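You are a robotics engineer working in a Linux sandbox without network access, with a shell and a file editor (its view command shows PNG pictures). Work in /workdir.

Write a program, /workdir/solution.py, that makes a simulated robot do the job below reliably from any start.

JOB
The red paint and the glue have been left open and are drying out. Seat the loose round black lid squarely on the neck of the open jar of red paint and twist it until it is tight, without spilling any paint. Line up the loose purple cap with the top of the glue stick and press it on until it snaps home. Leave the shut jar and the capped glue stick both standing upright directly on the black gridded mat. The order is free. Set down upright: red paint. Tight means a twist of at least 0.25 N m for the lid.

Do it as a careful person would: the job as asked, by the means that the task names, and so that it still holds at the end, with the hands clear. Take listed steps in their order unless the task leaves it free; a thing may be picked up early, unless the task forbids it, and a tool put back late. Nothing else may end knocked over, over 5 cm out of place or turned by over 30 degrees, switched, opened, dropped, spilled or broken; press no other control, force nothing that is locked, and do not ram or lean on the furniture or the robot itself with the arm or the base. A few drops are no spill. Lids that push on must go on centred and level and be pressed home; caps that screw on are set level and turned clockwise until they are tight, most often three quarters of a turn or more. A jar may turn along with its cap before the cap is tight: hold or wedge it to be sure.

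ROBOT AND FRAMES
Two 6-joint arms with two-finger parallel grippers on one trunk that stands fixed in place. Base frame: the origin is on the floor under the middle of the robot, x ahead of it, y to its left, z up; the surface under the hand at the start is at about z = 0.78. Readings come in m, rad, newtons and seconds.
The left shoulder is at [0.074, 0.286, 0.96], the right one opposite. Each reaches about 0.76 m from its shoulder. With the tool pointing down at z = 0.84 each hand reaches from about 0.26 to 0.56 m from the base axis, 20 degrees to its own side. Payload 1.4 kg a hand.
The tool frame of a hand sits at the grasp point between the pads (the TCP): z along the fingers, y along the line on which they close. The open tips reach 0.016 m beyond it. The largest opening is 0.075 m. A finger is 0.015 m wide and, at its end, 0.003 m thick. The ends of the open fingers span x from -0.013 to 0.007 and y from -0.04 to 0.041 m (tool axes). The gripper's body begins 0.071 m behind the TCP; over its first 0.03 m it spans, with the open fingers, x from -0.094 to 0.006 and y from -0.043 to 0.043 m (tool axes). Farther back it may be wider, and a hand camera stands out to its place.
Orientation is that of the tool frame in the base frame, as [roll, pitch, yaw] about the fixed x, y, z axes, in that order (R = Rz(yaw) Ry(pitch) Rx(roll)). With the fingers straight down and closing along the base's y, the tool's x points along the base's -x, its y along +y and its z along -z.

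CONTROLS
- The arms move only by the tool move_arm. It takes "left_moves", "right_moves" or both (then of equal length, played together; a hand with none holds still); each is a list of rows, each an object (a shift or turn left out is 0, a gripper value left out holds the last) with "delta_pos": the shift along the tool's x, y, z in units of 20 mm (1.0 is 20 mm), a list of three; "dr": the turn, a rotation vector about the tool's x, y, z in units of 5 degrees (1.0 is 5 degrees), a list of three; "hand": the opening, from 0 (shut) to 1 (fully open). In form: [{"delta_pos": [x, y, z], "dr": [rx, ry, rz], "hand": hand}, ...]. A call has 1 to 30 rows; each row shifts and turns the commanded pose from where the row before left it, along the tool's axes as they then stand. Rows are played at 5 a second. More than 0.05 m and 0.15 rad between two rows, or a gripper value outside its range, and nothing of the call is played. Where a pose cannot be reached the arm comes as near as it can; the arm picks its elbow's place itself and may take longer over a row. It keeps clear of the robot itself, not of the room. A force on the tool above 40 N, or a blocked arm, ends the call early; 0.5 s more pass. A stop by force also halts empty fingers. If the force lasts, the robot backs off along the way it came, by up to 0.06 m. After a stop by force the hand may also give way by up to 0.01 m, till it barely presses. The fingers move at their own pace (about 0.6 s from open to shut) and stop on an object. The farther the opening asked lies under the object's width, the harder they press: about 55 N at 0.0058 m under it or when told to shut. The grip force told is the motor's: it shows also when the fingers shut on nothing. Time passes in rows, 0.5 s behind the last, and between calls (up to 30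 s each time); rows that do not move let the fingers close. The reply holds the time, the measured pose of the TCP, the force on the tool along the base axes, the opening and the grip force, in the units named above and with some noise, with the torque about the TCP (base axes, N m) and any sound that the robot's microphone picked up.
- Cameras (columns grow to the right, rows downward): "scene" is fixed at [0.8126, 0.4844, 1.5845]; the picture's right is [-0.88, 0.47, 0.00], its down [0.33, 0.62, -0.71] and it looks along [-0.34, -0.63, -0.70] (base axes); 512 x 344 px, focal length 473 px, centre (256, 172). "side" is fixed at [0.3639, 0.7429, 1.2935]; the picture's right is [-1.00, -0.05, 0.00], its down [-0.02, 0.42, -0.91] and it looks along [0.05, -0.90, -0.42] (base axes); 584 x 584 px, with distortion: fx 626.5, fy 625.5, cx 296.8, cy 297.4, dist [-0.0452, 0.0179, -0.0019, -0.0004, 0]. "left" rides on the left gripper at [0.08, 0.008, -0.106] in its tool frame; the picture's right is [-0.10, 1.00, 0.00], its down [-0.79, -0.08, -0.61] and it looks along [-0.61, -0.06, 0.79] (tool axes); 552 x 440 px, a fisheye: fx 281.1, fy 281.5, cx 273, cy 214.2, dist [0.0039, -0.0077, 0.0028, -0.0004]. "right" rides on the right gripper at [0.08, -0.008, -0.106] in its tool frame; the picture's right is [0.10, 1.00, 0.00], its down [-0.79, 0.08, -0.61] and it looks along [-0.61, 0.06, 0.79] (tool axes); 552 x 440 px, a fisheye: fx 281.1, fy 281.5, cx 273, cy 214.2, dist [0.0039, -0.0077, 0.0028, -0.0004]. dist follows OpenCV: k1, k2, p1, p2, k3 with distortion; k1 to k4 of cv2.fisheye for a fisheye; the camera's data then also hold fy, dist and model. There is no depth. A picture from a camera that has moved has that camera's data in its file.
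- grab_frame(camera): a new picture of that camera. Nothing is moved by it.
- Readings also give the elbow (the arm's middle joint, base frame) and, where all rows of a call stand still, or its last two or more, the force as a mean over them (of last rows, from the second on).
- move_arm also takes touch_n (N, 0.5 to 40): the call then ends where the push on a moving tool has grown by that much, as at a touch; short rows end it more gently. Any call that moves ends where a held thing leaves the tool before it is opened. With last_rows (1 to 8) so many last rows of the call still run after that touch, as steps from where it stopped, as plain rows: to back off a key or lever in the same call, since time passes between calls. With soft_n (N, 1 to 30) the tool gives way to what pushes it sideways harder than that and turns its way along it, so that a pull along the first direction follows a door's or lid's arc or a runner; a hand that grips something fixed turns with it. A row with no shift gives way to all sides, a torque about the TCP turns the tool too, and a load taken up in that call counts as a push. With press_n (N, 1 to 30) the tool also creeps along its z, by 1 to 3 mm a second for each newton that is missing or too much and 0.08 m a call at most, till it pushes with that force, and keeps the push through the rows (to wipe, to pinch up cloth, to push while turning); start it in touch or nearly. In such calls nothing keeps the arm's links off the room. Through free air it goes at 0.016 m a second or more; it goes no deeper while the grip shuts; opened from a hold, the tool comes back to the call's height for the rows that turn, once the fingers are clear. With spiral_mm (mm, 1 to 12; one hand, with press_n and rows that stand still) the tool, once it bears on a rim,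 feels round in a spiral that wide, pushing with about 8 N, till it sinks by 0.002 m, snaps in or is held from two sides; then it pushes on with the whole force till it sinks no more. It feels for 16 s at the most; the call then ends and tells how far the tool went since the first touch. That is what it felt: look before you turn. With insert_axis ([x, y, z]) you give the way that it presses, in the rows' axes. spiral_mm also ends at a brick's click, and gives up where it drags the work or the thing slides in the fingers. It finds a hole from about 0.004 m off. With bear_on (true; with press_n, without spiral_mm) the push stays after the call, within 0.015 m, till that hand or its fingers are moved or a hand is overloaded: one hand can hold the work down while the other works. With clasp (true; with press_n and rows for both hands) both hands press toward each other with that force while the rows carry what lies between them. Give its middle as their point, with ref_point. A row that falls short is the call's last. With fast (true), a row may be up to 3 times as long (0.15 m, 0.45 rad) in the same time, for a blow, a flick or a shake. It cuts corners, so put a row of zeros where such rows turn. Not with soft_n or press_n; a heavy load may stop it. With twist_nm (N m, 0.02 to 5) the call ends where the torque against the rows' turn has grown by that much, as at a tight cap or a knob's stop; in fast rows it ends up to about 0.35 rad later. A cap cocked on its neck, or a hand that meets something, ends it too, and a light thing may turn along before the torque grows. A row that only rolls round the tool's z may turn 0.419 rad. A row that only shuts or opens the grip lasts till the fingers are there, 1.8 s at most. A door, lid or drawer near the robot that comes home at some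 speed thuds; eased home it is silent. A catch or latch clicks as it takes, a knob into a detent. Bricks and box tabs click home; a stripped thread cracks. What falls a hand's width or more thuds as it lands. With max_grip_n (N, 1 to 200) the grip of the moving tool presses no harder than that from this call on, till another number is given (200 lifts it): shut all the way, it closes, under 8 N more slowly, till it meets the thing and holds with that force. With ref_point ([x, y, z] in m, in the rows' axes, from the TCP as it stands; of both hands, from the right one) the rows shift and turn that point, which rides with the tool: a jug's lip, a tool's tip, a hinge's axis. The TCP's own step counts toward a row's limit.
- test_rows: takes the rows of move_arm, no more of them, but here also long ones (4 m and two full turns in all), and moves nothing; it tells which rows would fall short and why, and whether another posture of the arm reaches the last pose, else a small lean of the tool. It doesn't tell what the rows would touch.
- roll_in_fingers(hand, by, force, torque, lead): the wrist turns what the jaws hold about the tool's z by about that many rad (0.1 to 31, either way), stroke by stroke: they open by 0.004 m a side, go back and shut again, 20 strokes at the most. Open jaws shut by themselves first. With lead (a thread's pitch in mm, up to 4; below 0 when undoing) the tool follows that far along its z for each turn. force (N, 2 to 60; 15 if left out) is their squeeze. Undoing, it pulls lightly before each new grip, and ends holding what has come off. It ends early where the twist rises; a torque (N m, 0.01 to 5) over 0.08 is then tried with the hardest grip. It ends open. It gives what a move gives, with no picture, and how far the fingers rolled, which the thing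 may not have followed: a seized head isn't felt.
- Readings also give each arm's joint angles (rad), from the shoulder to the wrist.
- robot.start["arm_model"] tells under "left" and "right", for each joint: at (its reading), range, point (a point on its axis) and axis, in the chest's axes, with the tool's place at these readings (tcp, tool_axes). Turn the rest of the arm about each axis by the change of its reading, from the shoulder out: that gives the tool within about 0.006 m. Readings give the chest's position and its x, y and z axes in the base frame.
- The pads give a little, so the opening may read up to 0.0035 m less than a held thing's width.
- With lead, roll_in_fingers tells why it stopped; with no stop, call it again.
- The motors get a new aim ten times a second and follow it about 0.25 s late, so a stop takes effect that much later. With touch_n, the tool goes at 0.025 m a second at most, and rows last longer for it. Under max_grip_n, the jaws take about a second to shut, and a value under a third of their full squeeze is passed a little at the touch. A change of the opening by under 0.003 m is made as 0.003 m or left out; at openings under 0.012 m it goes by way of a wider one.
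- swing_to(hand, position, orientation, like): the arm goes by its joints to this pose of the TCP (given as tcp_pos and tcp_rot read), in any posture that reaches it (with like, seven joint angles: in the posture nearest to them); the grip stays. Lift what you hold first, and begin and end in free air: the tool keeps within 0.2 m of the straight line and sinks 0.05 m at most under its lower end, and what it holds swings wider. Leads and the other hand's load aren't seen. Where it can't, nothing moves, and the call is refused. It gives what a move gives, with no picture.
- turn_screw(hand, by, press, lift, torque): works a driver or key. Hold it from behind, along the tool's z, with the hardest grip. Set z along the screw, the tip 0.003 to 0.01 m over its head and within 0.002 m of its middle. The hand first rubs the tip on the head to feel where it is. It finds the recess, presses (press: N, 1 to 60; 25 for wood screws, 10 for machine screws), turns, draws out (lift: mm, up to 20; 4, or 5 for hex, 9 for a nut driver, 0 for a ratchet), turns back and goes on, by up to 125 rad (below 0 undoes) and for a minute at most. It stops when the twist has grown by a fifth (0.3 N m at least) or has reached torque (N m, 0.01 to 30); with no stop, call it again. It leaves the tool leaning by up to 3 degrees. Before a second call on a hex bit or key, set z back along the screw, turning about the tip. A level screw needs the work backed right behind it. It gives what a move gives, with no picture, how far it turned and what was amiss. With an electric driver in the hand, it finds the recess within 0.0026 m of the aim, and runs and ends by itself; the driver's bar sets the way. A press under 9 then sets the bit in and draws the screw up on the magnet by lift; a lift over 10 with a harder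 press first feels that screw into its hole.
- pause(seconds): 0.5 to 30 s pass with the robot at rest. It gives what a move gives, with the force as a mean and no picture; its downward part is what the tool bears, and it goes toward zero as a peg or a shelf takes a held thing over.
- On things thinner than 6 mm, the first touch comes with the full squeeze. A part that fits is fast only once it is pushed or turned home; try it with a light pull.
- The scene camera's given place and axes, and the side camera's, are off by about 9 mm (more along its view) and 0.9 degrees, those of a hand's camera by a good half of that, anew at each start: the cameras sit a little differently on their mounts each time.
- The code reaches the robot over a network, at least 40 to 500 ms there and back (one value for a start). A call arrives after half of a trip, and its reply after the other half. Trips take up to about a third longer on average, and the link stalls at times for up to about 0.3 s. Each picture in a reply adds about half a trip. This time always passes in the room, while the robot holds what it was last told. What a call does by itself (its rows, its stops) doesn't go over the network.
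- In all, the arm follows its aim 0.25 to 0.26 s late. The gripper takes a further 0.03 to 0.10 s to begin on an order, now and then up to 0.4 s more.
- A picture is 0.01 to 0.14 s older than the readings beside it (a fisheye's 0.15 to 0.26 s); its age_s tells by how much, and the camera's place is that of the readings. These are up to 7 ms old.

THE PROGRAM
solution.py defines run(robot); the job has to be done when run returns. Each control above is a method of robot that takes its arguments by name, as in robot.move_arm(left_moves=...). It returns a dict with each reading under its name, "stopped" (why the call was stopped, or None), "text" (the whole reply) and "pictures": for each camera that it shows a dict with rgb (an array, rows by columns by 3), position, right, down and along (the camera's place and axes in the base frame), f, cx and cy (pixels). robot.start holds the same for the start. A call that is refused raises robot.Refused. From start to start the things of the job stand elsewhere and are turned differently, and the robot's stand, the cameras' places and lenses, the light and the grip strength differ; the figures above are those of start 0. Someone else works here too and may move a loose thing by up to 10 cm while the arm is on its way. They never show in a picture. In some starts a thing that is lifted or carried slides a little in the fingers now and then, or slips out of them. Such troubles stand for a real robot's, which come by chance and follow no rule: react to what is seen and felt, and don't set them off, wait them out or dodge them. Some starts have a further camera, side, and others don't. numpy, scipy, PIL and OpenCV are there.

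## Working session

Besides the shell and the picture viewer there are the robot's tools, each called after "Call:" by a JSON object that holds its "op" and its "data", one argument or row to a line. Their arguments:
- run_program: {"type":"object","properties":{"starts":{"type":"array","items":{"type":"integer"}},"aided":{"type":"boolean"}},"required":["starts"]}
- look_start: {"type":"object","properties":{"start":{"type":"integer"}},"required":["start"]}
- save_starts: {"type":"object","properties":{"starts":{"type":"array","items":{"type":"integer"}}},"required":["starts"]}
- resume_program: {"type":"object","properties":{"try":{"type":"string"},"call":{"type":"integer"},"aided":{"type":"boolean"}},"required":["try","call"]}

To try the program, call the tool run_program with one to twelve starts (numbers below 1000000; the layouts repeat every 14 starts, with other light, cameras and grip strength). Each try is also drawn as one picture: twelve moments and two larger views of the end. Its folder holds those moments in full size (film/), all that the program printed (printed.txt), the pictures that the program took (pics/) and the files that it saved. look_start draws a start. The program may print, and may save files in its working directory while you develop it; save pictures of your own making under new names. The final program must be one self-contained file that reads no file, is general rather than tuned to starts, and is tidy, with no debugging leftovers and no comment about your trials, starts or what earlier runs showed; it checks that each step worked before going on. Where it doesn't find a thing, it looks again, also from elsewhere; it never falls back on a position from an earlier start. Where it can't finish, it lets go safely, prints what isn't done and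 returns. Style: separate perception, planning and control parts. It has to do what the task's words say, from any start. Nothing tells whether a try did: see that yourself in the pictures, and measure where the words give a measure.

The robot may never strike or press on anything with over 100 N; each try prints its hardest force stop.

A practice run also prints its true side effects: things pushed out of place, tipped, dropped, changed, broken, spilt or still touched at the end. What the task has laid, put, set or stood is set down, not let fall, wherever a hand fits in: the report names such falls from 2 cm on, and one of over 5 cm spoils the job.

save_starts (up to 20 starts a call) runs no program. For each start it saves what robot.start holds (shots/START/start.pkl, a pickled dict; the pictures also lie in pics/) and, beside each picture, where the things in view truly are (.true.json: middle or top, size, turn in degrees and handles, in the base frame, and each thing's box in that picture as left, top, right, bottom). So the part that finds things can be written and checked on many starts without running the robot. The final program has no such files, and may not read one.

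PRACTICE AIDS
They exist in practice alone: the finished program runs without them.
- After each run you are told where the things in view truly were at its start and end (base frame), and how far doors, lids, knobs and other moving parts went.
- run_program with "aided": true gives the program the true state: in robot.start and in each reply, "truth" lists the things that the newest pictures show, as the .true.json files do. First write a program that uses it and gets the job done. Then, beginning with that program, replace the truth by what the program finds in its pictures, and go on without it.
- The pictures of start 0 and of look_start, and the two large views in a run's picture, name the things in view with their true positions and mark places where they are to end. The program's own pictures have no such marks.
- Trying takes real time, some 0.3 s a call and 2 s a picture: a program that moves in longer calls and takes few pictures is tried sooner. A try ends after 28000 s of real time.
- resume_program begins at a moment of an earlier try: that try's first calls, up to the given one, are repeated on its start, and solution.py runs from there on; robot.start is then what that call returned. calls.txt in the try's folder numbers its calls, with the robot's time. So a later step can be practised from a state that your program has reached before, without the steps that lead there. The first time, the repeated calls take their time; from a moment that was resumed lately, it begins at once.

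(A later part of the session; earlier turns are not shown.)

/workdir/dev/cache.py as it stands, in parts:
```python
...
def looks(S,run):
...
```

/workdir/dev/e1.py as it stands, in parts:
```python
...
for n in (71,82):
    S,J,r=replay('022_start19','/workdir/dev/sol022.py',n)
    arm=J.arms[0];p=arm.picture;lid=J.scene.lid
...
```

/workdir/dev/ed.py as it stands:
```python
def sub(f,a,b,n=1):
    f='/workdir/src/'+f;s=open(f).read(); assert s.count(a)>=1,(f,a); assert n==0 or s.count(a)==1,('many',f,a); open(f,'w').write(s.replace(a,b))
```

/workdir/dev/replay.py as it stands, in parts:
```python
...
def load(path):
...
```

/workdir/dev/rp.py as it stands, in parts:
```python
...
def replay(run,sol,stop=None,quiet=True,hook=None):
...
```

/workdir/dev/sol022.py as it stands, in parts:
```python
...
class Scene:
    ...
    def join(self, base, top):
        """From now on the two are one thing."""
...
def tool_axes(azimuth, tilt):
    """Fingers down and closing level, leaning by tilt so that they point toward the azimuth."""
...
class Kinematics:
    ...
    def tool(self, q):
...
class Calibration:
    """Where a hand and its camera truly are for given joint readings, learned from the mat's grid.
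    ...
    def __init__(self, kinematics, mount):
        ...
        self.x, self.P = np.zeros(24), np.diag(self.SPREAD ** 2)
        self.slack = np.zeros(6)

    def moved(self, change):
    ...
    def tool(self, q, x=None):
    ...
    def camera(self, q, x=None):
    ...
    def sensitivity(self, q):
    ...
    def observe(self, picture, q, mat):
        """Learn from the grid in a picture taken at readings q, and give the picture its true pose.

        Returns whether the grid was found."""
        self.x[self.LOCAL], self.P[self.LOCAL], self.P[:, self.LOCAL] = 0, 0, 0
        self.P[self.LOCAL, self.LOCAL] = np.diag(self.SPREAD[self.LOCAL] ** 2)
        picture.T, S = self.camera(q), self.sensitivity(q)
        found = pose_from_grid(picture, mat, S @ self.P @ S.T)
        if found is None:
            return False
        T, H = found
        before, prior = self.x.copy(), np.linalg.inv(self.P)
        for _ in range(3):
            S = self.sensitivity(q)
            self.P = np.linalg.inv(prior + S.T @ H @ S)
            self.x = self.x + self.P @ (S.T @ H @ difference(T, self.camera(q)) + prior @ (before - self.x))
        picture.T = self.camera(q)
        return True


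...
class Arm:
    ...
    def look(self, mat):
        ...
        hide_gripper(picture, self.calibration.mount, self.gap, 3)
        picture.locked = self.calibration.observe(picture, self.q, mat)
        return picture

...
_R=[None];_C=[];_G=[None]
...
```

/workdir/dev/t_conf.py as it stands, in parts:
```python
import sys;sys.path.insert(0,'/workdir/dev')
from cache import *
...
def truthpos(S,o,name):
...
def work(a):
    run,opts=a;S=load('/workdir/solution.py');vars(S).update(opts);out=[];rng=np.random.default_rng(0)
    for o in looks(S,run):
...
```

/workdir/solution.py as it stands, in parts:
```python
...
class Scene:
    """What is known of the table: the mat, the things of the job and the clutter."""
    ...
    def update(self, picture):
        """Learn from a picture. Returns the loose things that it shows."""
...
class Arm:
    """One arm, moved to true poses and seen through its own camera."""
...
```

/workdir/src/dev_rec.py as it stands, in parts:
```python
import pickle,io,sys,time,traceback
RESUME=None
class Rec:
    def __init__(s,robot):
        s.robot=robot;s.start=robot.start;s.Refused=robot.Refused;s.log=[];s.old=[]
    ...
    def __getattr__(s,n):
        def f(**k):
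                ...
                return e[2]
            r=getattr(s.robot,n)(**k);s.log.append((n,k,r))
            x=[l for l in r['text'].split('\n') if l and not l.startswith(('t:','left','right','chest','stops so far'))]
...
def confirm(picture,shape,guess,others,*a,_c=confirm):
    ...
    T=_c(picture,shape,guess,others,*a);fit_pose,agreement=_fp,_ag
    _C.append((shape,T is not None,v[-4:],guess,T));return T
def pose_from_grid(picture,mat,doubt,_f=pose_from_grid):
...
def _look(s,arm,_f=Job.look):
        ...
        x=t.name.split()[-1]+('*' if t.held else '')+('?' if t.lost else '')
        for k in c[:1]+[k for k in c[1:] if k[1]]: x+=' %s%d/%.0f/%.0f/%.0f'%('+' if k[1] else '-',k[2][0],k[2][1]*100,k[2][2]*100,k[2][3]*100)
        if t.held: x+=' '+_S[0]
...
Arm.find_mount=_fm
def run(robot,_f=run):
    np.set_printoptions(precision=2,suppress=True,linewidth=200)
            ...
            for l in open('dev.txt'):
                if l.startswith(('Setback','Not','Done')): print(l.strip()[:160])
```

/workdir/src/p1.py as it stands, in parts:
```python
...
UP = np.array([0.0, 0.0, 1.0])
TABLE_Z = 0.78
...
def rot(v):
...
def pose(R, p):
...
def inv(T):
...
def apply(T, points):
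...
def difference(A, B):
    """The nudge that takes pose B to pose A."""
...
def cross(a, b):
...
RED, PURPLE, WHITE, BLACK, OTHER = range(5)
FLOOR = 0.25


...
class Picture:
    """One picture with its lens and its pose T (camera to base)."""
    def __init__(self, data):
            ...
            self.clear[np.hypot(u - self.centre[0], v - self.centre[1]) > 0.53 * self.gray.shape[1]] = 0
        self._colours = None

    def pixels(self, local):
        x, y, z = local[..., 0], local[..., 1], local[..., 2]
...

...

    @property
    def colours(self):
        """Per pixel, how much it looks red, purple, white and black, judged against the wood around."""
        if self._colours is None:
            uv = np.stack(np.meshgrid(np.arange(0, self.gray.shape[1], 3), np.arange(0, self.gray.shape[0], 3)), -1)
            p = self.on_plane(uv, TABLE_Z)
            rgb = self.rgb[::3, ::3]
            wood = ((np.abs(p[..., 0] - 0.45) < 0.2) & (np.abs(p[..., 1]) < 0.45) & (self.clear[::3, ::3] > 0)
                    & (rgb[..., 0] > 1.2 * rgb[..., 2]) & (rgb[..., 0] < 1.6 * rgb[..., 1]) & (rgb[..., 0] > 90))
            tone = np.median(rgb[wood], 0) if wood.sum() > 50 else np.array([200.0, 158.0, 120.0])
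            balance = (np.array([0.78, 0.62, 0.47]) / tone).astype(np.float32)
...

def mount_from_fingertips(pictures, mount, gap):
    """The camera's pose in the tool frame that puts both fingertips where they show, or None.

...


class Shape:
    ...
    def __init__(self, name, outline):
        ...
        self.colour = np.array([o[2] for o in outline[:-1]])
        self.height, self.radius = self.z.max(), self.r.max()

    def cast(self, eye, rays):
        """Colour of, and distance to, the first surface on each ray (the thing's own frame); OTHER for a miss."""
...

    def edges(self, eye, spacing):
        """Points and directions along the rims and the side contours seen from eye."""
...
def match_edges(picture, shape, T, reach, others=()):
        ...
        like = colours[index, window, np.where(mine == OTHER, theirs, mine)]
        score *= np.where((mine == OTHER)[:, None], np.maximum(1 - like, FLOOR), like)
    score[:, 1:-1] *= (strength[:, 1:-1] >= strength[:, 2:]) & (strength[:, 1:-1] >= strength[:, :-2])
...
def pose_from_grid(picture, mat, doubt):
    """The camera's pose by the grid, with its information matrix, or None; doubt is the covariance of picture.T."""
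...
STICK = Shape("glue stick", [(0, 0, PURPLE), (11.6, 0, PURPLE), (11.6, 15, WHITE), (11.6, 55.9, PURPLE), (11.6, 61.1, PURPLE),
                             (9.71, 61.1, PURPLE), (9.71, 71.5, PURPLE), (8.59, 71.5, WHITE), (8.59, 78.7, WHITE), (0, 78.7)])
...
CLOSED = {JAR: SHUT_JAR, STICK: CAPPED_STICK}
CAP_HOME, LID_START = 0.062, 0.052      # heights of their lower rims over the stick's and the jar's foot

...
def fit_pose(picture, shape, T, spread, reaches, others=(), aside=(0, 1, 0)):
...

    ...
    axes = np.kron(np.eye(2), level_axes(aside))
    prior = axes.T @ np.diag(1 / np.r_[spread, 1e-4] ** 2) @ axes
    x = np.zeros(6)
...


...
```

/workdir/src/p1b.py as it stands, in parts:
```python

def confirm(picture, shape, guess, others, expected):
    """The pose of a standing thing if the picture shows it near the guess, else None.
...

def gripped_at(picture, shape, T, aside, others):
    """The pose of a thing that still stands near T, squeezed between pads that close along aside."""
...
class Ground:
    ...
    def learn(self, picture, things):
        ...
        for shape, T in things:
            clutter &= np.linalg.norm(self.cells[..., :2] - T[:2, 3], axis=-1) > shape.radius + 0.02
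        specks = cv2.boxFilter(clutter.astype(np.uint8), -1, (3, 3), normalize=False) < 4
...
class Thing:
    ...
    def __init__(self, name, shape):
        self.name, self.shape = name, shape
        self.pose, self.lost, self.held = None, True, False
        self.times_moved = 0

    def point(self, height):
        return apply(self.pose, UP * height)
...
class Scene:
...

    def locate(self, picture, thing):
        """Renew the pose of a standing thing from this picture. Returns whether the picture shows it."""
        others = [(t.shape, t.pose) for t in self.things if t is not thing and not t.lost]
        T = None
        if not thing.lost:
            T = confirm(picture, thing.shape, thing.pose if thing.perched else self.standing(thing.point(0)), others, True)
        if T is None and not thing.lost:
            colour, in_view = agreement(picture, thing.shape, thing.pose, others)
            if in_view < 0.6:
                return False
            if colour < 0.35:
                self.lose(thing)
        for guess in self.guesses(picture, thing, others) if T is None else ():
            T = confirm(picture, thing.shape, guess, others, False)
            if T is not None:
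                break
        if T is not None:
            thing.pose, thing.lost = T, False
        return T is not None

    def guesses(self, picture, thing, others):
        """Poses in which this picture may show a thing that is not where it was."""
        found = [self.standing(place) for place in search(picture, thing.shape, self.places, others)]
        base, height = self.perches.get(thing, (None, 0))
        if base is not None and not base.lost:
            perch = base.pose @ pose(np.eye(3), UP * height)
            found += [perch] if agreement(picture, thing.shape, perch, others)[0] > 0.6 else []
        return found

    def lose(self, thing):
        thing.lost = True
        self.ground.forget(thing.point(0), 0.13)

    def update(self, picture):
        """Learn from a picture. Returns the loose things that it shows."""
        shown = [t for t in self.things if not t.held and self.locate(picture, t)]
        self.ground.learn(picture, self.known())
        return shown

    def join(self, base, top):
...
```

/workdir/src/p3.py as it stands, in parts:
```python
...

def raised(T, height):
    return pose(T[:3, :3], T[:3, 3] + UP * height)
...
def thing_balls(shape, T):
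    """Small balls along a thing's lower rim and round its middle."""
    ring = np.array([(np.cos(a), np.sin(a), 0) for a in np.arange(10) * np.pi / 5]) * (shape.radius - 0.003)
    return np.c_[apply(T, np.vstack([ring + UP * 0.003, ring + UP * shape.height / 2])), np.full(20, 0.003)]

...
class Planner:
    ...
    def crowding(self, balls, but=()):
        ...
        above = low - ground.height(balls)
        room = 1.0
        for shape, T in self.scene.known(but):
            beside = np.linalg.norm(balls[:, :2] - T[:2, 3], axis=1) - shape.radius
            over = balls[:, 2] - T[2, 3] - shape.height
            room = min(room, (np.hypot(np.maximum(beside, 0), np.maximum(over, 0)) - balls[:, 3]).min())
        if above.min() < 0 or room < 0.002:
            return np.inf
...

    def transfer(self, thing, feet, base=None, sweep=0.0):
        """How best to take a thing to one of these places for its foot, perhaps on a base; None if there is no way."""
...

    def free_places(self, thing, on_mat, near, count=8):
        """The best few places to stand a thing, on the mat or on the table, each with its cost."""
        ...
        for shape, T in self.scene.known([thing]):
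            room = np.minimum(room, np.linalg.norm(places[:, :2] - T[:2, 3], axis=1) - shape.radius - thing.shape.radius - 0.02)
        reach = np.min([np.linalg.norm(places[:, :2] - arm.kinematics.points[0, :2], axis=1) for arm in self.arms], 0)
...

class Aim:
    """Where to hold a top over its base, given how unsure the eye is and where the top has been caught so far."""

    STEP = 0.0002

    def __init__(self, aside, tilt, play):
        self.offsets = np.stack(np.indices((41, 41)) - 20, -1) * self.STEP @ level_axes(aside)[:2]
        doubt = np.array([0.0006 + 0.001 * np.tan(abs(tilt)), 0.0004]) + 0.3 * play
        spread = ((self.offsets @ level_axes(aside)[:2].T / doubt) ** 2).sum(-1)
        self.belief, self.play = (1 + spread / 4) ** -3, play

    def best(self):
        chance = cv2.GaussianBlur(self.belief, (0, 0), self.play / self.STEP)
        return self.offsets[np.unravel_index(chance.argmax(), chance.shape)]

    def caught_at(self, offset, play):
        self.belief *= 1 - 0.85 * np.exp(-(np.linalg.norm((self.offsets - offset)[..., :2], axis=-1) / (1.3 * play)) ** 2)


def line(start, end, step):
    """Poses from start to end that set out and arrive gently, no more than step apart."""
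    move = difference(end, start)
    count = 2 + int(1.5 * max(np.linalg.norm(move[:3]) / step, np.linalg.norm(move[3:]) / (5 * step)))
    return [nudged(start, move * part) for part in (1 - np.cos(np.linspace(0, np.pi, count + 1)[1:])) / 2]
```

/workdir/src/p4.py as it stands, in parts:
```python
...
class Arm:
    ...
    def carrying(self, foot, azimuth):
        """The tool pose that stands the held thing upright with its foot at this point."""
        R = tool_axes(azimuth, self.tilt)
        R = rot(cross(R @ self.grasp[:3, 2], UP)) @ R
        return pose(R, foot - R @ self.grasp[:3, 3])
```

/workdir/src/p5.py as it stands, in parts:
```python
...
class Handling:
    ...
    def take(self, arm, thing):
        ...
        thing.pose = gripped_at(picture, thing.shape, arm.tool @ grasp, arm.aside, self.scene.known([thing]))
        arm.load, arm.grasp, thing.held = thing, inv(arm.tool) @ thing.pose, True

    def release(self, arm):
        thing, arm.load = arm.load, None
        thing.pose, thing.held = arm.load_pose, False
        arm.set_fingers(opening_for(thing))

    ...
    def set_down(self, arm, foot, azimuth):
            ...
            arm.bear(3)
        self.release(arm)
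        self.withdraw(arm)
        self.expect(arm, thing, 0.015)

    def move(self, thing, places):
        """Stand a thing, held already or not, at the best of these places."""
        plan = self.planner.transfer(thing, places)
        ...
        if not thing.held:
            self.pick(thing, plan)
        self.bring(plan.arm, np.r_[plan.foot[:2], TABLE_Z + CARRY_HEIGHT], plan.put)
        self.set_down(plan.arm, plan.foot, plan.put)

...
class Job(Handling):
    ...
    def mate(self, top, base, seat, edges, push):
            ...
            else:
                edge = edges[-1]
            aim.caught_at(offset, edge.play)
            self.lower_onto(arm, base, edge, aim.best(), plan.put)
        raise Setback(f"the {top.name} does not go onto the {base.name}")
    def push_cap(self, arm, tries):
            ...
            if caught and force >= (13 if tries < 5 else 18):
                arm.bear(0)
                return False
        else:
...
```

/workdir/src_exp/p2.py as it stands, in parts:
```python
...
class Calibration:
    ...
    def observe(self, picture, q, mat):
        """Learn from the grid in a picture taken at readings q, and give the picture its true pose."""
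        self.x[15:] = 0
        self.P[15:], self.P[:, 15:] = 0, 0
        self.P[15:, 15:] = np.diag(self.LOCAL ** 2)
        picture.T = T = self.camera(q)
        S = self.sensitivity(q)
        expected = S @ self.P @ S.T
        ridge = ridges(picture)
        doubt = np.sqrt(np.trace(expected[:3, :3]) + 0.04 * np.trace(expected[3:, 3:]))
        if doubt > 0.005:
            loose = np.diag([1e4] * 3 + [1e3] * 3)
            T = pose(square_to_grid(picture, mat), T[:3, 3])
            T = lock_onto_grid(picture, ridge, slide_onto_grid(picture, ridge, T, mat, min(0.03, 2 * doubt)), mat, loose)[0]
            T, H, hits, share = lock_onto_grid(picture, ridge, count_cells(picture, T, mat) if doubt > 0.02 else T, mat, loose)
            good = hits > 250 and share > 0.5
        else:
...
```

```bash
cd /workdir && python3 - <<'E'
import sys;sys.path.insert(0,'dev')
from ed import sub
sub('p1.py','np.maximum(1 - like, FLOOR), like)','np.maximum(1 - like, 0.4), like)')
sub('p1.py','FLOOR = 0.25\n','')
sub('p1.py','''        self._colours = None

    def pixels''','''        self.locked, self.doubt = False, None     # whether the grid fixed T, and T's covariance
        self._colours = None

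    def pixels''')
# calibration
sub('p2.py','''        self.slack = np.zeros(6)
''','''        self.slack, self.last_seen = np.zeros((2, 6))
''')
sub('p2.py','''        """Learn from the grid in a picture taken at readings q, and give the picture its true pose.

        Returns whether the grid was found."""
        self.x[self.LOCAL], self.P[self.LOCAL], self.P[:, self.LOCAL] = 0, 0, 0
        self.P[self.LOCAL, self.LOCAL] = np.diag(self.SPREAD[self.LOCAL] ** 2)
        picture.T, S = self.camera(q), self.sensitivity(q)
        found = pose_from_grid(picture, mat, S @ self.P @ S.T)
        if found is None:
            return False
        T, H = found
        before, prior = self.x.copy(), np.linalg.inv(self.P)
        for _ in range(3):
            S = self.sensitivity(q)
            self.P = np.linalg.inv(prior + S.T @ H @ S)
            self.x = self.x + self.P @ (S.T @ H @ difference(T, self.camera(q)) + prior @ (before - self.x))
        picture.T = self.camera(q)
        return True
''','''        """Learn from the grid in a picture taken at readings q, and give the picture its true pose."""
        kept = np.ones(len(self.x))
        kept[self.LOCAL], self.last_seen = 0.7 * np.exp(-np.abs(q - self.last_seen).max() / 0.5), q
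        self.x, self.P = kept * self.x, np.outer(kept, kept) * self.P + np.diag((1 - kept ** 2) * self.SPREAD ** 2)
        picture.T, S = self.camera(q), self.sensitivity(q)
        found = pose_from_grid(picture, mat, S @ self.P @ S.T)
        if found is not None:
            T, H = found
            before, prior = self.x.copy(), np.linalg.inv(self.P)
            for _ in range(3):
                S = self.sensitivity(q)
                self.P = np.linalg.inv(prior + S.T @ H @ S)
                self.x = self.x + self.P @ (S.T @ H @ difference(T, self.camera(q)) + prior @ (before - self.x))
        picture.T, picture.locked, picture.doubt = self.camera(q), found is not None, S @ self.P @ S.T
''')
sub('p4.py','picture.locked = self.calibration.observe(picture, self.q, mat)','self.calibration.observe(picture, self.q, mat)')
E
./mk.sh; cat > dev/e2.py <<'E'
import sys;sys.path.insert(0,'/workdir/dev')
from t_conf import *
# replay calibration only with the new observe on the logged pictures: report predicted z doubt at things vs the true error
S0=None
for run in ('022_start24','022_start21','022_start16'):
    ev=[]
    def hook(S,J):
        f=S.Calibration.observe;g=S.Calibration.moved
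        def ob(s,p,q,mat):
            ev.append(('o',id(s),s.kinematics,s.mount.copy(),S._R[0].log[-1][2],p.clear.copy(),q.copy(),mat,s.slack.copy(),len(S._R[0].log)));return f(s,p,q,mat)
        S.Calibration.observe=ob
    So,J,r=replay(run,'/workdir/dev/sol022.py',hook=hook)
    S=load('/workdir/solution.py');C={};jumps=[];out=[]
    for _,k,kin,mount,rep,clear,q,mat,slack,n in ev:
        c=C.setdefault(k,S.Calibration(kin,mount));c.mount=mount;c.slack=slack
        p=S.Picture(list(rep['pictures'].values())[0]);p.clear=clear;c.observe(p,q,mat)
        lever=c.tool(q)[:3,3]-p.T[:3,3];rise=np.r_[S.UP,S.cross(lever,S.UP)]
        if not p.locked or n<40: out.append('%d%s %.1f/%.1f'%(n,'L' if p.locked else 'u',1e3*np.sqrt(rise@p.doubt@rise),1e3*np.sqrt(np.trace(p.doubt[3:5,3:5])/2)))
    print(run,' '.join(out))
E
python3 dev/e2.py
```

```text
022_start24 7L 0.2/0.8 9L 0.2/0.7 11L 0.4/1.5 13L 0.6/1.7 16L 0.2/0.9 18L 0.2/0.8 20L 0.4/1.3 22L 0.5/1.4 24L 0.6/1.9 26u 0.9/3.1 30L 0.5/2.2 32L 0.5/1.7 34L 0.3/1.1 36L 0.3/1.1 276u 0.7/3.0
022_start21 7L 0.3/1.0 9L 0.2/0.7 11L 0.4/1.2 13L 0.5/1.2 16L 0.2/0.9 18L 0.2/0.9 20L 0.5/2.1 22L 0.7/2.0 24L 0.6/1.8 26L 0.5/2.2 29L 0.5/2.1 31L 0.5/1.9 33L 0.3/0.9 35L 0.3/0.8 163u 1.5/4.6 165u 1.5/4.6
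022_start16 7L 0.2/0.9 9L 0.2/0.7 11L 0.4/1.1 13L 0.6/1.5 16L 0.2/0.8 18L 0.2/0.8 20L 0.5/1.9 22L 0.6/1.8 24L 0.6/2.0 26u 0.9/3.4 29u 0.9/3.7 31L 0.6/2.0 34L 0.4/1.4 36L 0.4/1.2 86u 0.8/3.0 172u 1.7/5.0 174u 1.6/5.0
```

```bash
cd /workdir && python3 - <<'E'
import sys;sys.path.insert(0,'dev')
from ed import sub
# ---- perception
sub('p1.py','np.r_[spread, 1e-4]','np.r_[spread, 0.2]')
s=open('src/p1b.py').read()
a=s.index('def confirm(');b=s.index('def gripped_at')
s=s[:a]+'''def confirm(picture, shape, guess, others, expected, level):
    """The pose of a resting thing and the edge points that bear it out, if the picture shows it near the guess; else None.

    Where the thing is expected, less evidence will do than for a new find. Unless it rests level, it may lean any way."""
    rise = np.r_[UP, cross(guess[:3, 3] - picture.T[:3, 3], UP)]
    height, lean = (np.sqrt(rise @ picture.doubt @ rise + 0.0002 ** 2), 0.01) if level else (0.002, 0.1)
    T, hits, share = fit_pose(picture, shape, guess, (0.01, 0.01, height, lean, lean), (14, 9, 5, 3, 2, 1.5), others)
    colour, in_view = agreement(picture, shape, T, others)
    plain = len(set(shape.colour)) == 1
    if expected:
        shown = hits >= 15 and share > (0.15 if hits >= 60 else 0.5 if plain and colour < 0.8 else 0.3) and colour > 0.4 and in_view > 0.3
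    else:
        shown = hits >= (20 if plain else 30) and share > (0.62 if plain else 0.4) and colour > 0.5 and in_view > 0.55
    return (T, hits) if shown else None


'''+s[b:]
a=s.index('    def locate(');b=s.index('    def lose(')
s=s[:a]+'''    def locate(self, picture, thing):
        """Renew the pose of a loose thing from this picture. Returns whether the picture shows it."""
        others = [(t.shape, t.pose) for t in self.things if t is not thing and not t.lost]
        if not thing.lost:
            guess = self.standing(thing.point(0)) if thing.upright and not thing.perched else thing.pose
            fit = confirm(picture, thing.shape, guess, others, True, thing.upright or thing.lying)
            if fit is not None:
                thing.seen_at(fit[0], picture.T[:3, 3])
                return True
            colour, in_view = agreement(picture, thing.shape, thing.pose, others)
            if in_view < 0.6:
                return False
            if colour < 0.35:
                self.lose(thing)
        best = (0, None)
        for guess, level in self.guesses(picture, thing, others):
            fit = confirm(picture, thing.shape, guess, others, False, level)
            if fit is not None and fit[1] * (1 if level else 0.75) > best[0]:
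                best = (fit[1] * (1 if level else 0.75), fit[0])
        if best[1] is not None:
            thing.pose, thing.lost, thing.seen_from = best[1], False, np.inf
        return best[1] is not None

    def guesses(self, picture, thing, others):
        """Poses in which this picture may show a thing that is not where it was, each with whether it rests level."""
        shape, dropped = thing.shape, thing.pose is not None
        standing = [self.standing(place) for place in search(picture, shape, self.places, others)]
        found = [(T, True) for T in standing] + [(T, False) for T in standing[:1] if dropped]
        base, height = self.perches.get(thing, (None, 0))
        if base is not None and not base.lost:
            perch = base.pose @ pose(np.eye(3), UP * height)
            found += [(perch, True)] if agreement(picture, shape, perch, others)[0] > 0.6 else []
        if dropped and shape in PURPLE_MIDDLE:
            lying = [pose(rot(UP * a) @ rot([0, np.pi / 2, 0]), place + UP * shape.radius) @ pose(np.eye(3), -UP * PURPLE_MIDDLE[shape])
                     for place in search(picture, CAP, self.places, others) for a in np.radians(np.arange(0, 360, 22.5))]
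            found += [(T, True) for T in sorted(lying, key=lambda T: -agreement(picture, shape, T, others)[0])[:5]]
        return found

'''+s[b:]
open('src/p1b.py','w').write(s)
sub('p1.py','CAP_HOME, LID_START =','PURPLE_MIDDLE = {CAP: 0.0127, STICK: 0.0637, CAPPED_STICK: 0.0716}     # of the part that shows best when they lie\nCAP_HOME, LID_START =')
sub('p1b.py','''        self.times_moved = 0

''','''        self.seen_from, self.times_moved = np.inf, 0

    def seen_at(self, T, eye):
        """Take a new pose, unless it is a distant glimpse that only bears out a closer look."""
        distance = np.linalg.norm(T[:3, 3] - eye)
        if distance < max(0.3, self.seen_from) or np.linalg.norm(T[:3, 3] - self.point(0)) > 0.025 * distance:
            self.pose, self.seen_from = T, distance

''')
sub('p1b.py','''    @property
    def perched(self):''','''    @property
    def upright(self):
        return self.pose[2, 2] > 0.995

    @property
    def lying(self):
        return abs(self.pose[2, 2]) < 0.2

    @property
    def perched(self):''')
sub('p1b.py','''            clutter &= np.linalg.norm(self.cells[..., :2] - T[:2, 3], axis=-1) > shape.radius + 0.02''','''            clutter &= shape.distance(T, self.cells) > 0.02''')
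sub('p1.py','''    def cast(self, eye, rays):''','''    def distance(self, T, points):
        """How far these points are from the cylinder that holds the thing at pose T."""
        local = apply(inv(T), points)
        beside = np.linalg.norm(local[..., :2], axis=-1) - self.radius
        return np.hypot(np.maximum(beside, 0), np.maximum(np.abs(local[..., 2] - self.height / 2) - self.height / 2, 0))

    def cast(self, eye, rays):''')
# ---- planning
sub('p3.py','''        room = 1.0
        for shape, T in self.scene.known(but):
            beside = np.linalg.norm(balls[:, :2] - T[:2, 3], axis=1) - shape.radius
            over = balls[:, 2] - T[2, 3] - shape.height
            room = min(room, (np.hypot(np.maximum(beside, 0), np.maximum(over, 0)) - balls[:, 3]).min())
''','''        room = min((shape.distance(T, balls[:, :3]) - balls[:, 3]).min() for shape, T in self.scene.known(but) + [FAR_AWAY])
''')
sub('p3.py','''        room = min((shape.distance(T, balls[:, :3]) - balls[:, 3]).min() for shape, T in self.scene.known(but) + [FAR_AWAY])
''','''        room = min(((shape.distance(T, balls[:, :3]) - balls[:, 3]).min() for shape, T in self.scene.known(but)), default=1)
''')
sub('p3.py','np.linalg.norm(places[:, :2] - T[:2, 3], axis=1) - shape.radius - thing.shape.radius - 0.02)','shape.distance(T, places) - thing.shape.radius - 0.02)')
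sub('p3.py','''    """Small balls along a thing's lower rim and round its middle."""''','''    """Small balls along a thing's rims and round its middle."""''')
sub('p3.py','''np.vstack([ring + UP * 0.003, ring + UP * shape.height / 2])), np.full(20, 0.003)]''','''np.vstack([ring + UP * z for z in np.linspace(0.003, shape.height - 0.003, 3)])), np.full(30, 0.003)]''')
s=open('src/p3.py').read()
a=s.index('    def transfer(');b=s.index('    def free_places(')
s=s[:a]+'''    def grips(self, thing):
        """Ways to take a thing: the cost, the arm, its azimuth and tilt, and the tilt at which the thing is then upright."""
        point, gap = thing.point(thing.grip_height), opening_for(thing)
        heading = np.arctan2(thing.pose[1, 2], thing.pose[0, 2])
        for arm in self.arms:
            if arm.load is thing:
                yield 0.0, arm, None, None, arm.tilt
            elif thing.lying and not thing.held:
                for azimuth, way in ((heading, 1), (heading + np.pi, -1)):
                    for tilt in -way * np.radians(np.arange(15, 46, 6)):
                        T = grasp_pose(point, azimuth, tilt)
                        yield self.cost(arm, [T, stand_off(T), raised(T, 0.025)], gap, [thing]), arm, azimuth, tilt, tilt + way * np.pi / 2
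            elif not thing.held:
                for tilt in np.radians(np.arange(8, 60, 6)):
                    cost, azimuth = self.azimuth(arm, point, tilt, gap, self.scene.stack(thing))
                    yield cost + 2 * tilt ** 2, arm, azimuth, tilt, tilt

    def transfer(self, thing, feet, base=None, sweep=0.0):
        """How best to take a thing to one of these places for its foot, perhaps on a base; None if there is no way."""
        best = (np.inf, None)
        for pick_cost, arm, pick, tilt, upright in sorted(self.grips(thing), key=lambda grip: grip[0]):
            for extra, foot in feet:
                point = foot + UP * thing.grip_height
                put_tilt = clear_tilt(upright, point)
                cost = pick_cost + extra + 3 * abs(upright - put_tilt)
                if cost < best[0] and abs(upright - put_tilt) < 0.4 * thing.shape.topple:
                    put_cost, put = self.azimuth(arm, point, put_tilt, opening_for(thing), [thing, base], sweep)
                    if cost + put_cost < best[0]:
                        best = (cost + put_cost, Transfer(arm, tilt, pick, foot, put))
        return best[1]

'''+s[b:]
open('src/p3.py','w').write(s)
sub('p3.py','''def raised(T, height):''','''def clear_tilt(tilt, point):
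    """The nearest tilt at which a hand that grips at this point keeps its body and camera off the table."""
    height = point[2] - TABLE_Z
    return np.clip(tilt, -0.48 - 9 * height, 0.72 + 7 * height)


def raised(T, height):''')
sub('p1.py','''        self.height, self.radius = self.z.max(), self.r.max()
''','''        self.height, self.radius = self.z.max(), self.r.max()
        self.topple = np.arctan2(self.radius, self.height / 2)      # the lean from which it no longer rights itself
''')
sub('p4.py','''        """The tool pose that stands the held thing upright with its foot at this point."""
        R = tool_axes(azimuth, self.tilt)
        R = rot(cross(R @ self.grasp[:3, 2], UP)) @ R
        return pose(R, foot - R @ self.grasp[:3, 3])''','''        """The tool pose that stands the held thing with its foot at this point, as upright as the hand's bulk allows."""
        R, lean = tool_axes(azimuth, self.tilt), self.tilt - clear_tilt(self.tilt, foot + UP * self.load.grip_height)
        R = rot(cross(R @ self.grasp[:3, 2], UP)) @ R @ rot([0, lean, 0])
        return pose(R, foot + UP * self.load.shape.radius * abs(lean) - R @ self.grasp[:3, 3])''')
sub('p4.py','''        thing.pose, thing.held = arm.load_pose, False''','',0) if False else None
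sub('p5.py','''        thing.pose, thing.held = arm.load_pose, False
''','''        thing.pose, thing.held, thing.seen_from = arm.load_pose, False, np.inf
''')
# ---- aim
s=open('src/p3.py').read()
a=s.index('class Aim:');b=s.index('def line(')
s=s[:a]+'''class Aim:
    """Where to hold a top over its base, given how unsure the eye is and where the top has been caught so far."""

    STEP = 0.0002

    def __init__(self, aside, tilt, play):
        self.axes, self.play = level_axes(aside)[:2], play
        self.offsets = np.stack(np.indices((51, 51)) - 25, -1) * self.STEP
        self.doubt = np.array([0.0006 + 0.0007 * np.tan(min(abs(tilt), 1)), 0.0004]) + 0.3 * play
        self.still_open, self.too_low = np.ones((51, 51)), []

    def caught_at(self, offset, play):
        self.still_open *= 1 - 0.85 * np.exp(-(np.linalg.norm(self.offsets - self.axes @ offset, axis=-1) / (1.3 * play)) ** 2)

    def best(self):
        """A top that rests lower than its edge allows was misjudged along the line of sight, so as much too far ahead."""
        middle = np.array([np.mean(self.too_low or 0), 0])
        belief = (1 + (((self.offsets - middle) / self.doubt) ** 2).sum(-1) / 4) ** -3 * self.still_open
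        chance = cv2.GaussianBlur(belief, (0, 0), self.play / self.STEP)
        return self.offsets[np.unravel_index(chance.argmax(), chance.shape)] @ self.axes


'''+s[b:]
open('src/p3.py','w').write(s)
sub('p5.py','''                edge = edges[-1]
            aim''','''                edge = edges[-1]
                aim.too_low.append(0.0006 - self.depth_left(arm, base, edge.height))
            aim''')
sub('p5.py','''                arm.bear(0)
                return False''','''                arm.bear(0)
                return arm.heard_snap''')
sub('p5.py','''            self.pick(thing, plan)
        self.bring(plan.arm, np.r_''','''            self.pick(thing, plan)
            plan = self.planner.transfer(thing, places) or plan
        self.bring(plan.arm, np.r_''')
E
./mk.sh; python3 - <<'E'
import sys;sys.path.insert(0,'/workdir');import solution as S,numpy as np
np.set_printoptions(precision=3,suppress=True)
print(S.tool_axes(.3,.9)@S.rot([0,.2,0])-S.tool_axes(.3,.7))
E
```

```text
[[ 0.  0.  0.]
 [ 0.  0.  0.]
 [-0.  0.  0.]]
```

```bash
cd /workdir && python3 - <<'E'
import sys;sys.path.insert(0,'dev')
from ed import sub
sub('p5.py','''        self.release(arm)
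        self.withdraw(arm)
        self.expect(arm, thing, 0.015)

    def move''','''        self.release(arm)
        thing.pose = self.scene.standing(thing.point(0))
        self.withdraw(arm)
        self.expect(arm, thing, 0.015)

    def move''')
sub('dev_rec.py','RESUME=None\n','RESUME=None\nDROP=[]\n')
sub('dev_rec.py','''            r=getattr(s.robot,n)(**k);''','''            if _D.get('row') and n=='move_arm':
                i,h=_D.pop('row');list(k.values())[0][i]['hand']=h
            r=getattr(s.robot,n)(**k);''')
sub('dev_rec.py','''def run(robot,_f=run):''','''_D={}
def _bring(s,arm,*a,_f=Job.bring):
    if arm.load.name in _D['todo']: _D['todo'].remove(arm.load.name);_D['armed']=True
    _f(s,arm,*a)
Job.bring=_bring
def _play(s,commands,opening=None,_f=Arm.play):
    if not _D.pop('armed',False): return _f(s,commands,opening)
    k=int(_D['rng'].integers(2,max(3,min(len(commands)-2,26))));_D['row']=(k,min(1,(s.gap+.01)/.075));print('INJECT',s.load.name,k,len(commands))
    _f(s,commands[:k+4]);_f(s,[s.command]*4,0.0)
Arm.play=_play
def run(robot,_f=run):
    _D.update(todo=list(DROP),rng=np.random.default_rng(int(robot.start['pictures']['scene']['rgb'][::7,::7].sum())))''')
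sub('dev_rec.py',"_C.append((shape,T is not None,v[-4:],guess,T));return T","_C.append((shape,T is not None,v[-4:],guess,T));return T")
sub('dev_rec.py',"if l.startswith(('Setback','Not','Done')): print(l.strip()[:160])","if l.startswith(('Setback','Not','Done','INJECT')): print(l.strip()[:110])")
E
./mk.sh dev_rec.py; cat > dev/t_lean.py <<'E'
import sys;sys.path.insert(0,'/workdir/dev')
from t_conf import *
import time
S=load('/workdir/solution.py')
for o in looks(S,'022_start19'):
    if o['n']<270 or o['n']>300: continue
    p=o['picture'];p.doubt=np.diag([3e-4]*3+[1e-3]*3)**2
    sc=S.Scene(o['mat']);sc.join(sc.jar,sc.lid);sc.join(sc.stick,sc.cap)
    for t,(n,shape,T,h,l,sh) in zip(sc.things,o['things']): t.pose,t.lost=T,l
    sc.jar.lost=True;t0=time.time();ok=sc.locate(p,sc.jar);tr=truthpos(S,o,'paint jar')
    print(o['n'],ok,'%.1fs'%(time.time()-t0),ok and (np.round(1e3*(sc.jar.point(.029)-tr[0]),1),np.round(np.degrees(sc.jar.pose[:2,2]),1)),[(c[1],c[2][0],round(c[2][1],2)) for c in S._C]);del S._C[:]
E
python3 dev/t_lean.py
```

```text
273 False 0.3s False [(False, 40, 0.29), (False, 47, 0.39)]
275 True 0.2s (array([ 5.1, -2.8, -3. ]), array([-0. , -0.1])) [(True, 53, 0.41), (True, 53, 0.41), (True, 43, 0.48)]
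277 True 0.3s (array([ 4.7,  0.2, -3. ]), array([-0. , -0.1])) [(False, 21, 0.23), (False, 25, 0.39), (True, 32, 0.52), (False, 16, 0.15)]
279 True 0.2s (array([ 5.9, -5.8, -4.3]), array([-18.4,   6.8])) [(False, 34, 0.27), (False, 36, 0.28), (True, 45, 0.4)]
281 False 0.2s False [(False, 33, 0.32), (False, 32, 0.3), (False, 35, 0.34)]
283 True 0.2s (array([ 2.8, -2.7, -3.1]), array([-10.5,   1.7])) [(False, 25, 0.4), (False, 26, 0.43), (False, 19, 0.33), (True, 46, 0.73)]
286 True 0.3s (array([ 4.8,  1.3, -3. ]), array([-0.,  0.])) [(True, 51, 0.47), (True, 49, 0.44), (False, 24, 0.21), (True, 65, 0.57)]
288 True 0.3s (array([ 3.2,  0.6, -2.6]), array([-11. ,   2.1])) [(True, 46, 0.43), (False, 42, 0.39), (False, 30, 0.28), (True, 73, 0.65)]
290 True 0.3s (array([ 0.6,  0.7, -2. ]), array([-12.3,   1.3])) [(False, 43, 0.33), (False, 40, 0.31), (False, 20, 0.16), (True, 79, 0.66)]
292 True 0.3s (array([ 0.8,  4.5, -2.3]), array([-10.3,   4.4])) [(True, 44, 0.47), (True, 40, 0.42), (False, 18, 0.18), (True, 75, 0.79)]
294 True 0.3s (array([ 2.2,  4.1, -2.3]), array([-8.7,  4.4])) [(True, 42, 0.48), (True, 39, 0.44), (False, 19, 0.23), (True, 76, 0.84)]
297 True 0.4s (array([ 0.7, -0.5, -0.8]), array([-12.4,   0.2])) [(False, 55, 0.28), (False, 23, 0.12), (False, 23, 0.12), (True, 134, 0.71)]
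```

```bash
cd /workdir && python3 - <<'E'
import sys;sys.path.insert(0,'dev')
from ed import sub
s=open('src/p1b.py').read()
a=s.index('    def locate(');b=s.index('    def guesses(')
s=s[:a]+'''    def locate(self, picture, thing):
        """Renew the pose of a loose thing from this picture. Returns whether the picture shows it."""
        others, fits = [(t.shape, t.pose) for t in self.things if t is not thing and not t.lost], []
        if not thing.lost:
            guess = self.standing(thing.point(0)) if thing.upright and not thing.perched else thing.pose
            fits.append(confirm(picture, thing.shape, guess, others, True, thing.upright or thing.lying))
            if not any(fits):
                colour, in_view = agreement(picture, thing.shape, thing.pose, others)
                if in_view < 0.6:
                    return False
                if colour < 0.35:
                    self.lose(thing)
        if not any(fits) or thing.strayed:
            fits += [confirm(picture, thing.shape, guess, others, False, level) for guess, level in self.guesses(picture, thing, others)]
        if any(fits):
            thing.seen_at(max(filter(None, fits), key=lambda fit: fit.support).pose, picture.T[:3, 3])
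        return any(fits)

'''+s[b:]
open('src/p1b.py','w').write(s)
sub('p1b.py','return (T, hits) if shown else None','return Fit(T, hits * (1 if level else 0.75)) if shown else None')
sub('p1b.py','''def confirm(picture, shape, guess, others, expected, level):
    """The pose of a resting thing and the edge points that bear it out, if the picture shows it near the guess; else None.''','''Fit = collections.namedtuple("Fit", "pose support")


def confirm(picture, shape, guess, others, expected, level):
    """The fit of a resting thing if the picture shows it near the guess, else None.''')
sub('p1b.py','''        if distance < max(0.3, self.seen_from) or np.linalg.norm(T[:3, 3] - self.point(0)) > 0.025 * distance:
            self.pose, self.seen_from = T, distance
''','''        middle = UP * self.shape.height / 2
        if self.lost or distance < max(0.25, self.seen_from) or np.linalg.norm(apply(T - self.pose, middle)) > 0.025 * distance:
            self.pose, self.lost, self.seen_from = T, False, distance
''')
sub('p1b.py','''        self.pose, self.lost, self.held = None, True, False
''','''        self.pose, self.lost, self.held = None, True, False
        self.strayed = False        # once lost from sight, it may lean or lie until it has been taken again
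''')
sub('p1b.py','        thing.lost = True\n','        thing.lost = thing.strayed = True\n')
sub('p1b.py','shape, dropped = thing.shape, thing.pose is not None\n','shape = thing.shape\n')
sub('p1b.py','standing[:1] if dropped]','standing[:1] if thing.strayed]')
sub('p1b.py','if dropped and shape in','if thing.strayed and shape in')
sub('p5.py','arm.load, arm.grasp, thing.held = thing, inv(arm.tool) @ thing.pose, True','arm.load, arm.grasp, thing.held, thing.strayed = thing, inv(arm.tool) @ thing.pose, True, False')
sub('dev_rec.py','''        for k in c[:1]+[k for k in c[1:] if k[1]]: x+=' %s%d/%.0f/%.0f/%.0f'%('+' if k[1] else '-',k[2][0],k[2][1]*100,k[2][2]*100,k[2][3]*100)''',
'''        for k in c[:1]+sorted([k for k in c[1:] if k[1]],key=lambda k:-k[4].support)[:2]: x+=' %s%s%d/%.0f/%.0f/%.0f'%('+' if k[1] else '-','L' if abs(k[3][2,2])<.3 else '',k[2][0],k[2][1]*100,k[2][2]*100,k[2][3]*100)''')
sub('dev_rec.py','DROP=[]','DROP=["cap","glue stick","lid","paint jar"]')
E
sed -i 's/sc.jar.lost=True;/sc.jar.lost=sc.jar.strayed=True;/' dev/t_lean.py; ./mk.sh dev_rec.py && python3 dev/t_lean.py | tail -3 && cp solution.py dev/sol023.py
```

```text
292 True 0.2s (array([ 0.8,  4.5, -2.3]), array([-10.3,   4.4])) [(True, 44, 0.47), (True, 40, 0.42), (False, 18, 0.18), (True, 75, 0.79)]
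294 True 0.2s (array([ 2.2,  4.1, -2.3]), array([-8.7,  4.4])) [(True, 42, 0.48), (True, 39, 0.44), (False, 19, 0.23), (True, 76, 0.84)]
297 True 0.3s (array([ 0.7, -0.5, -0.8]), array([-12.4,   0.2])) [(False, 55, 0.28), (False, 23, 0.12), (False, 23, 0.12), (True, 134, 0.71)]
```

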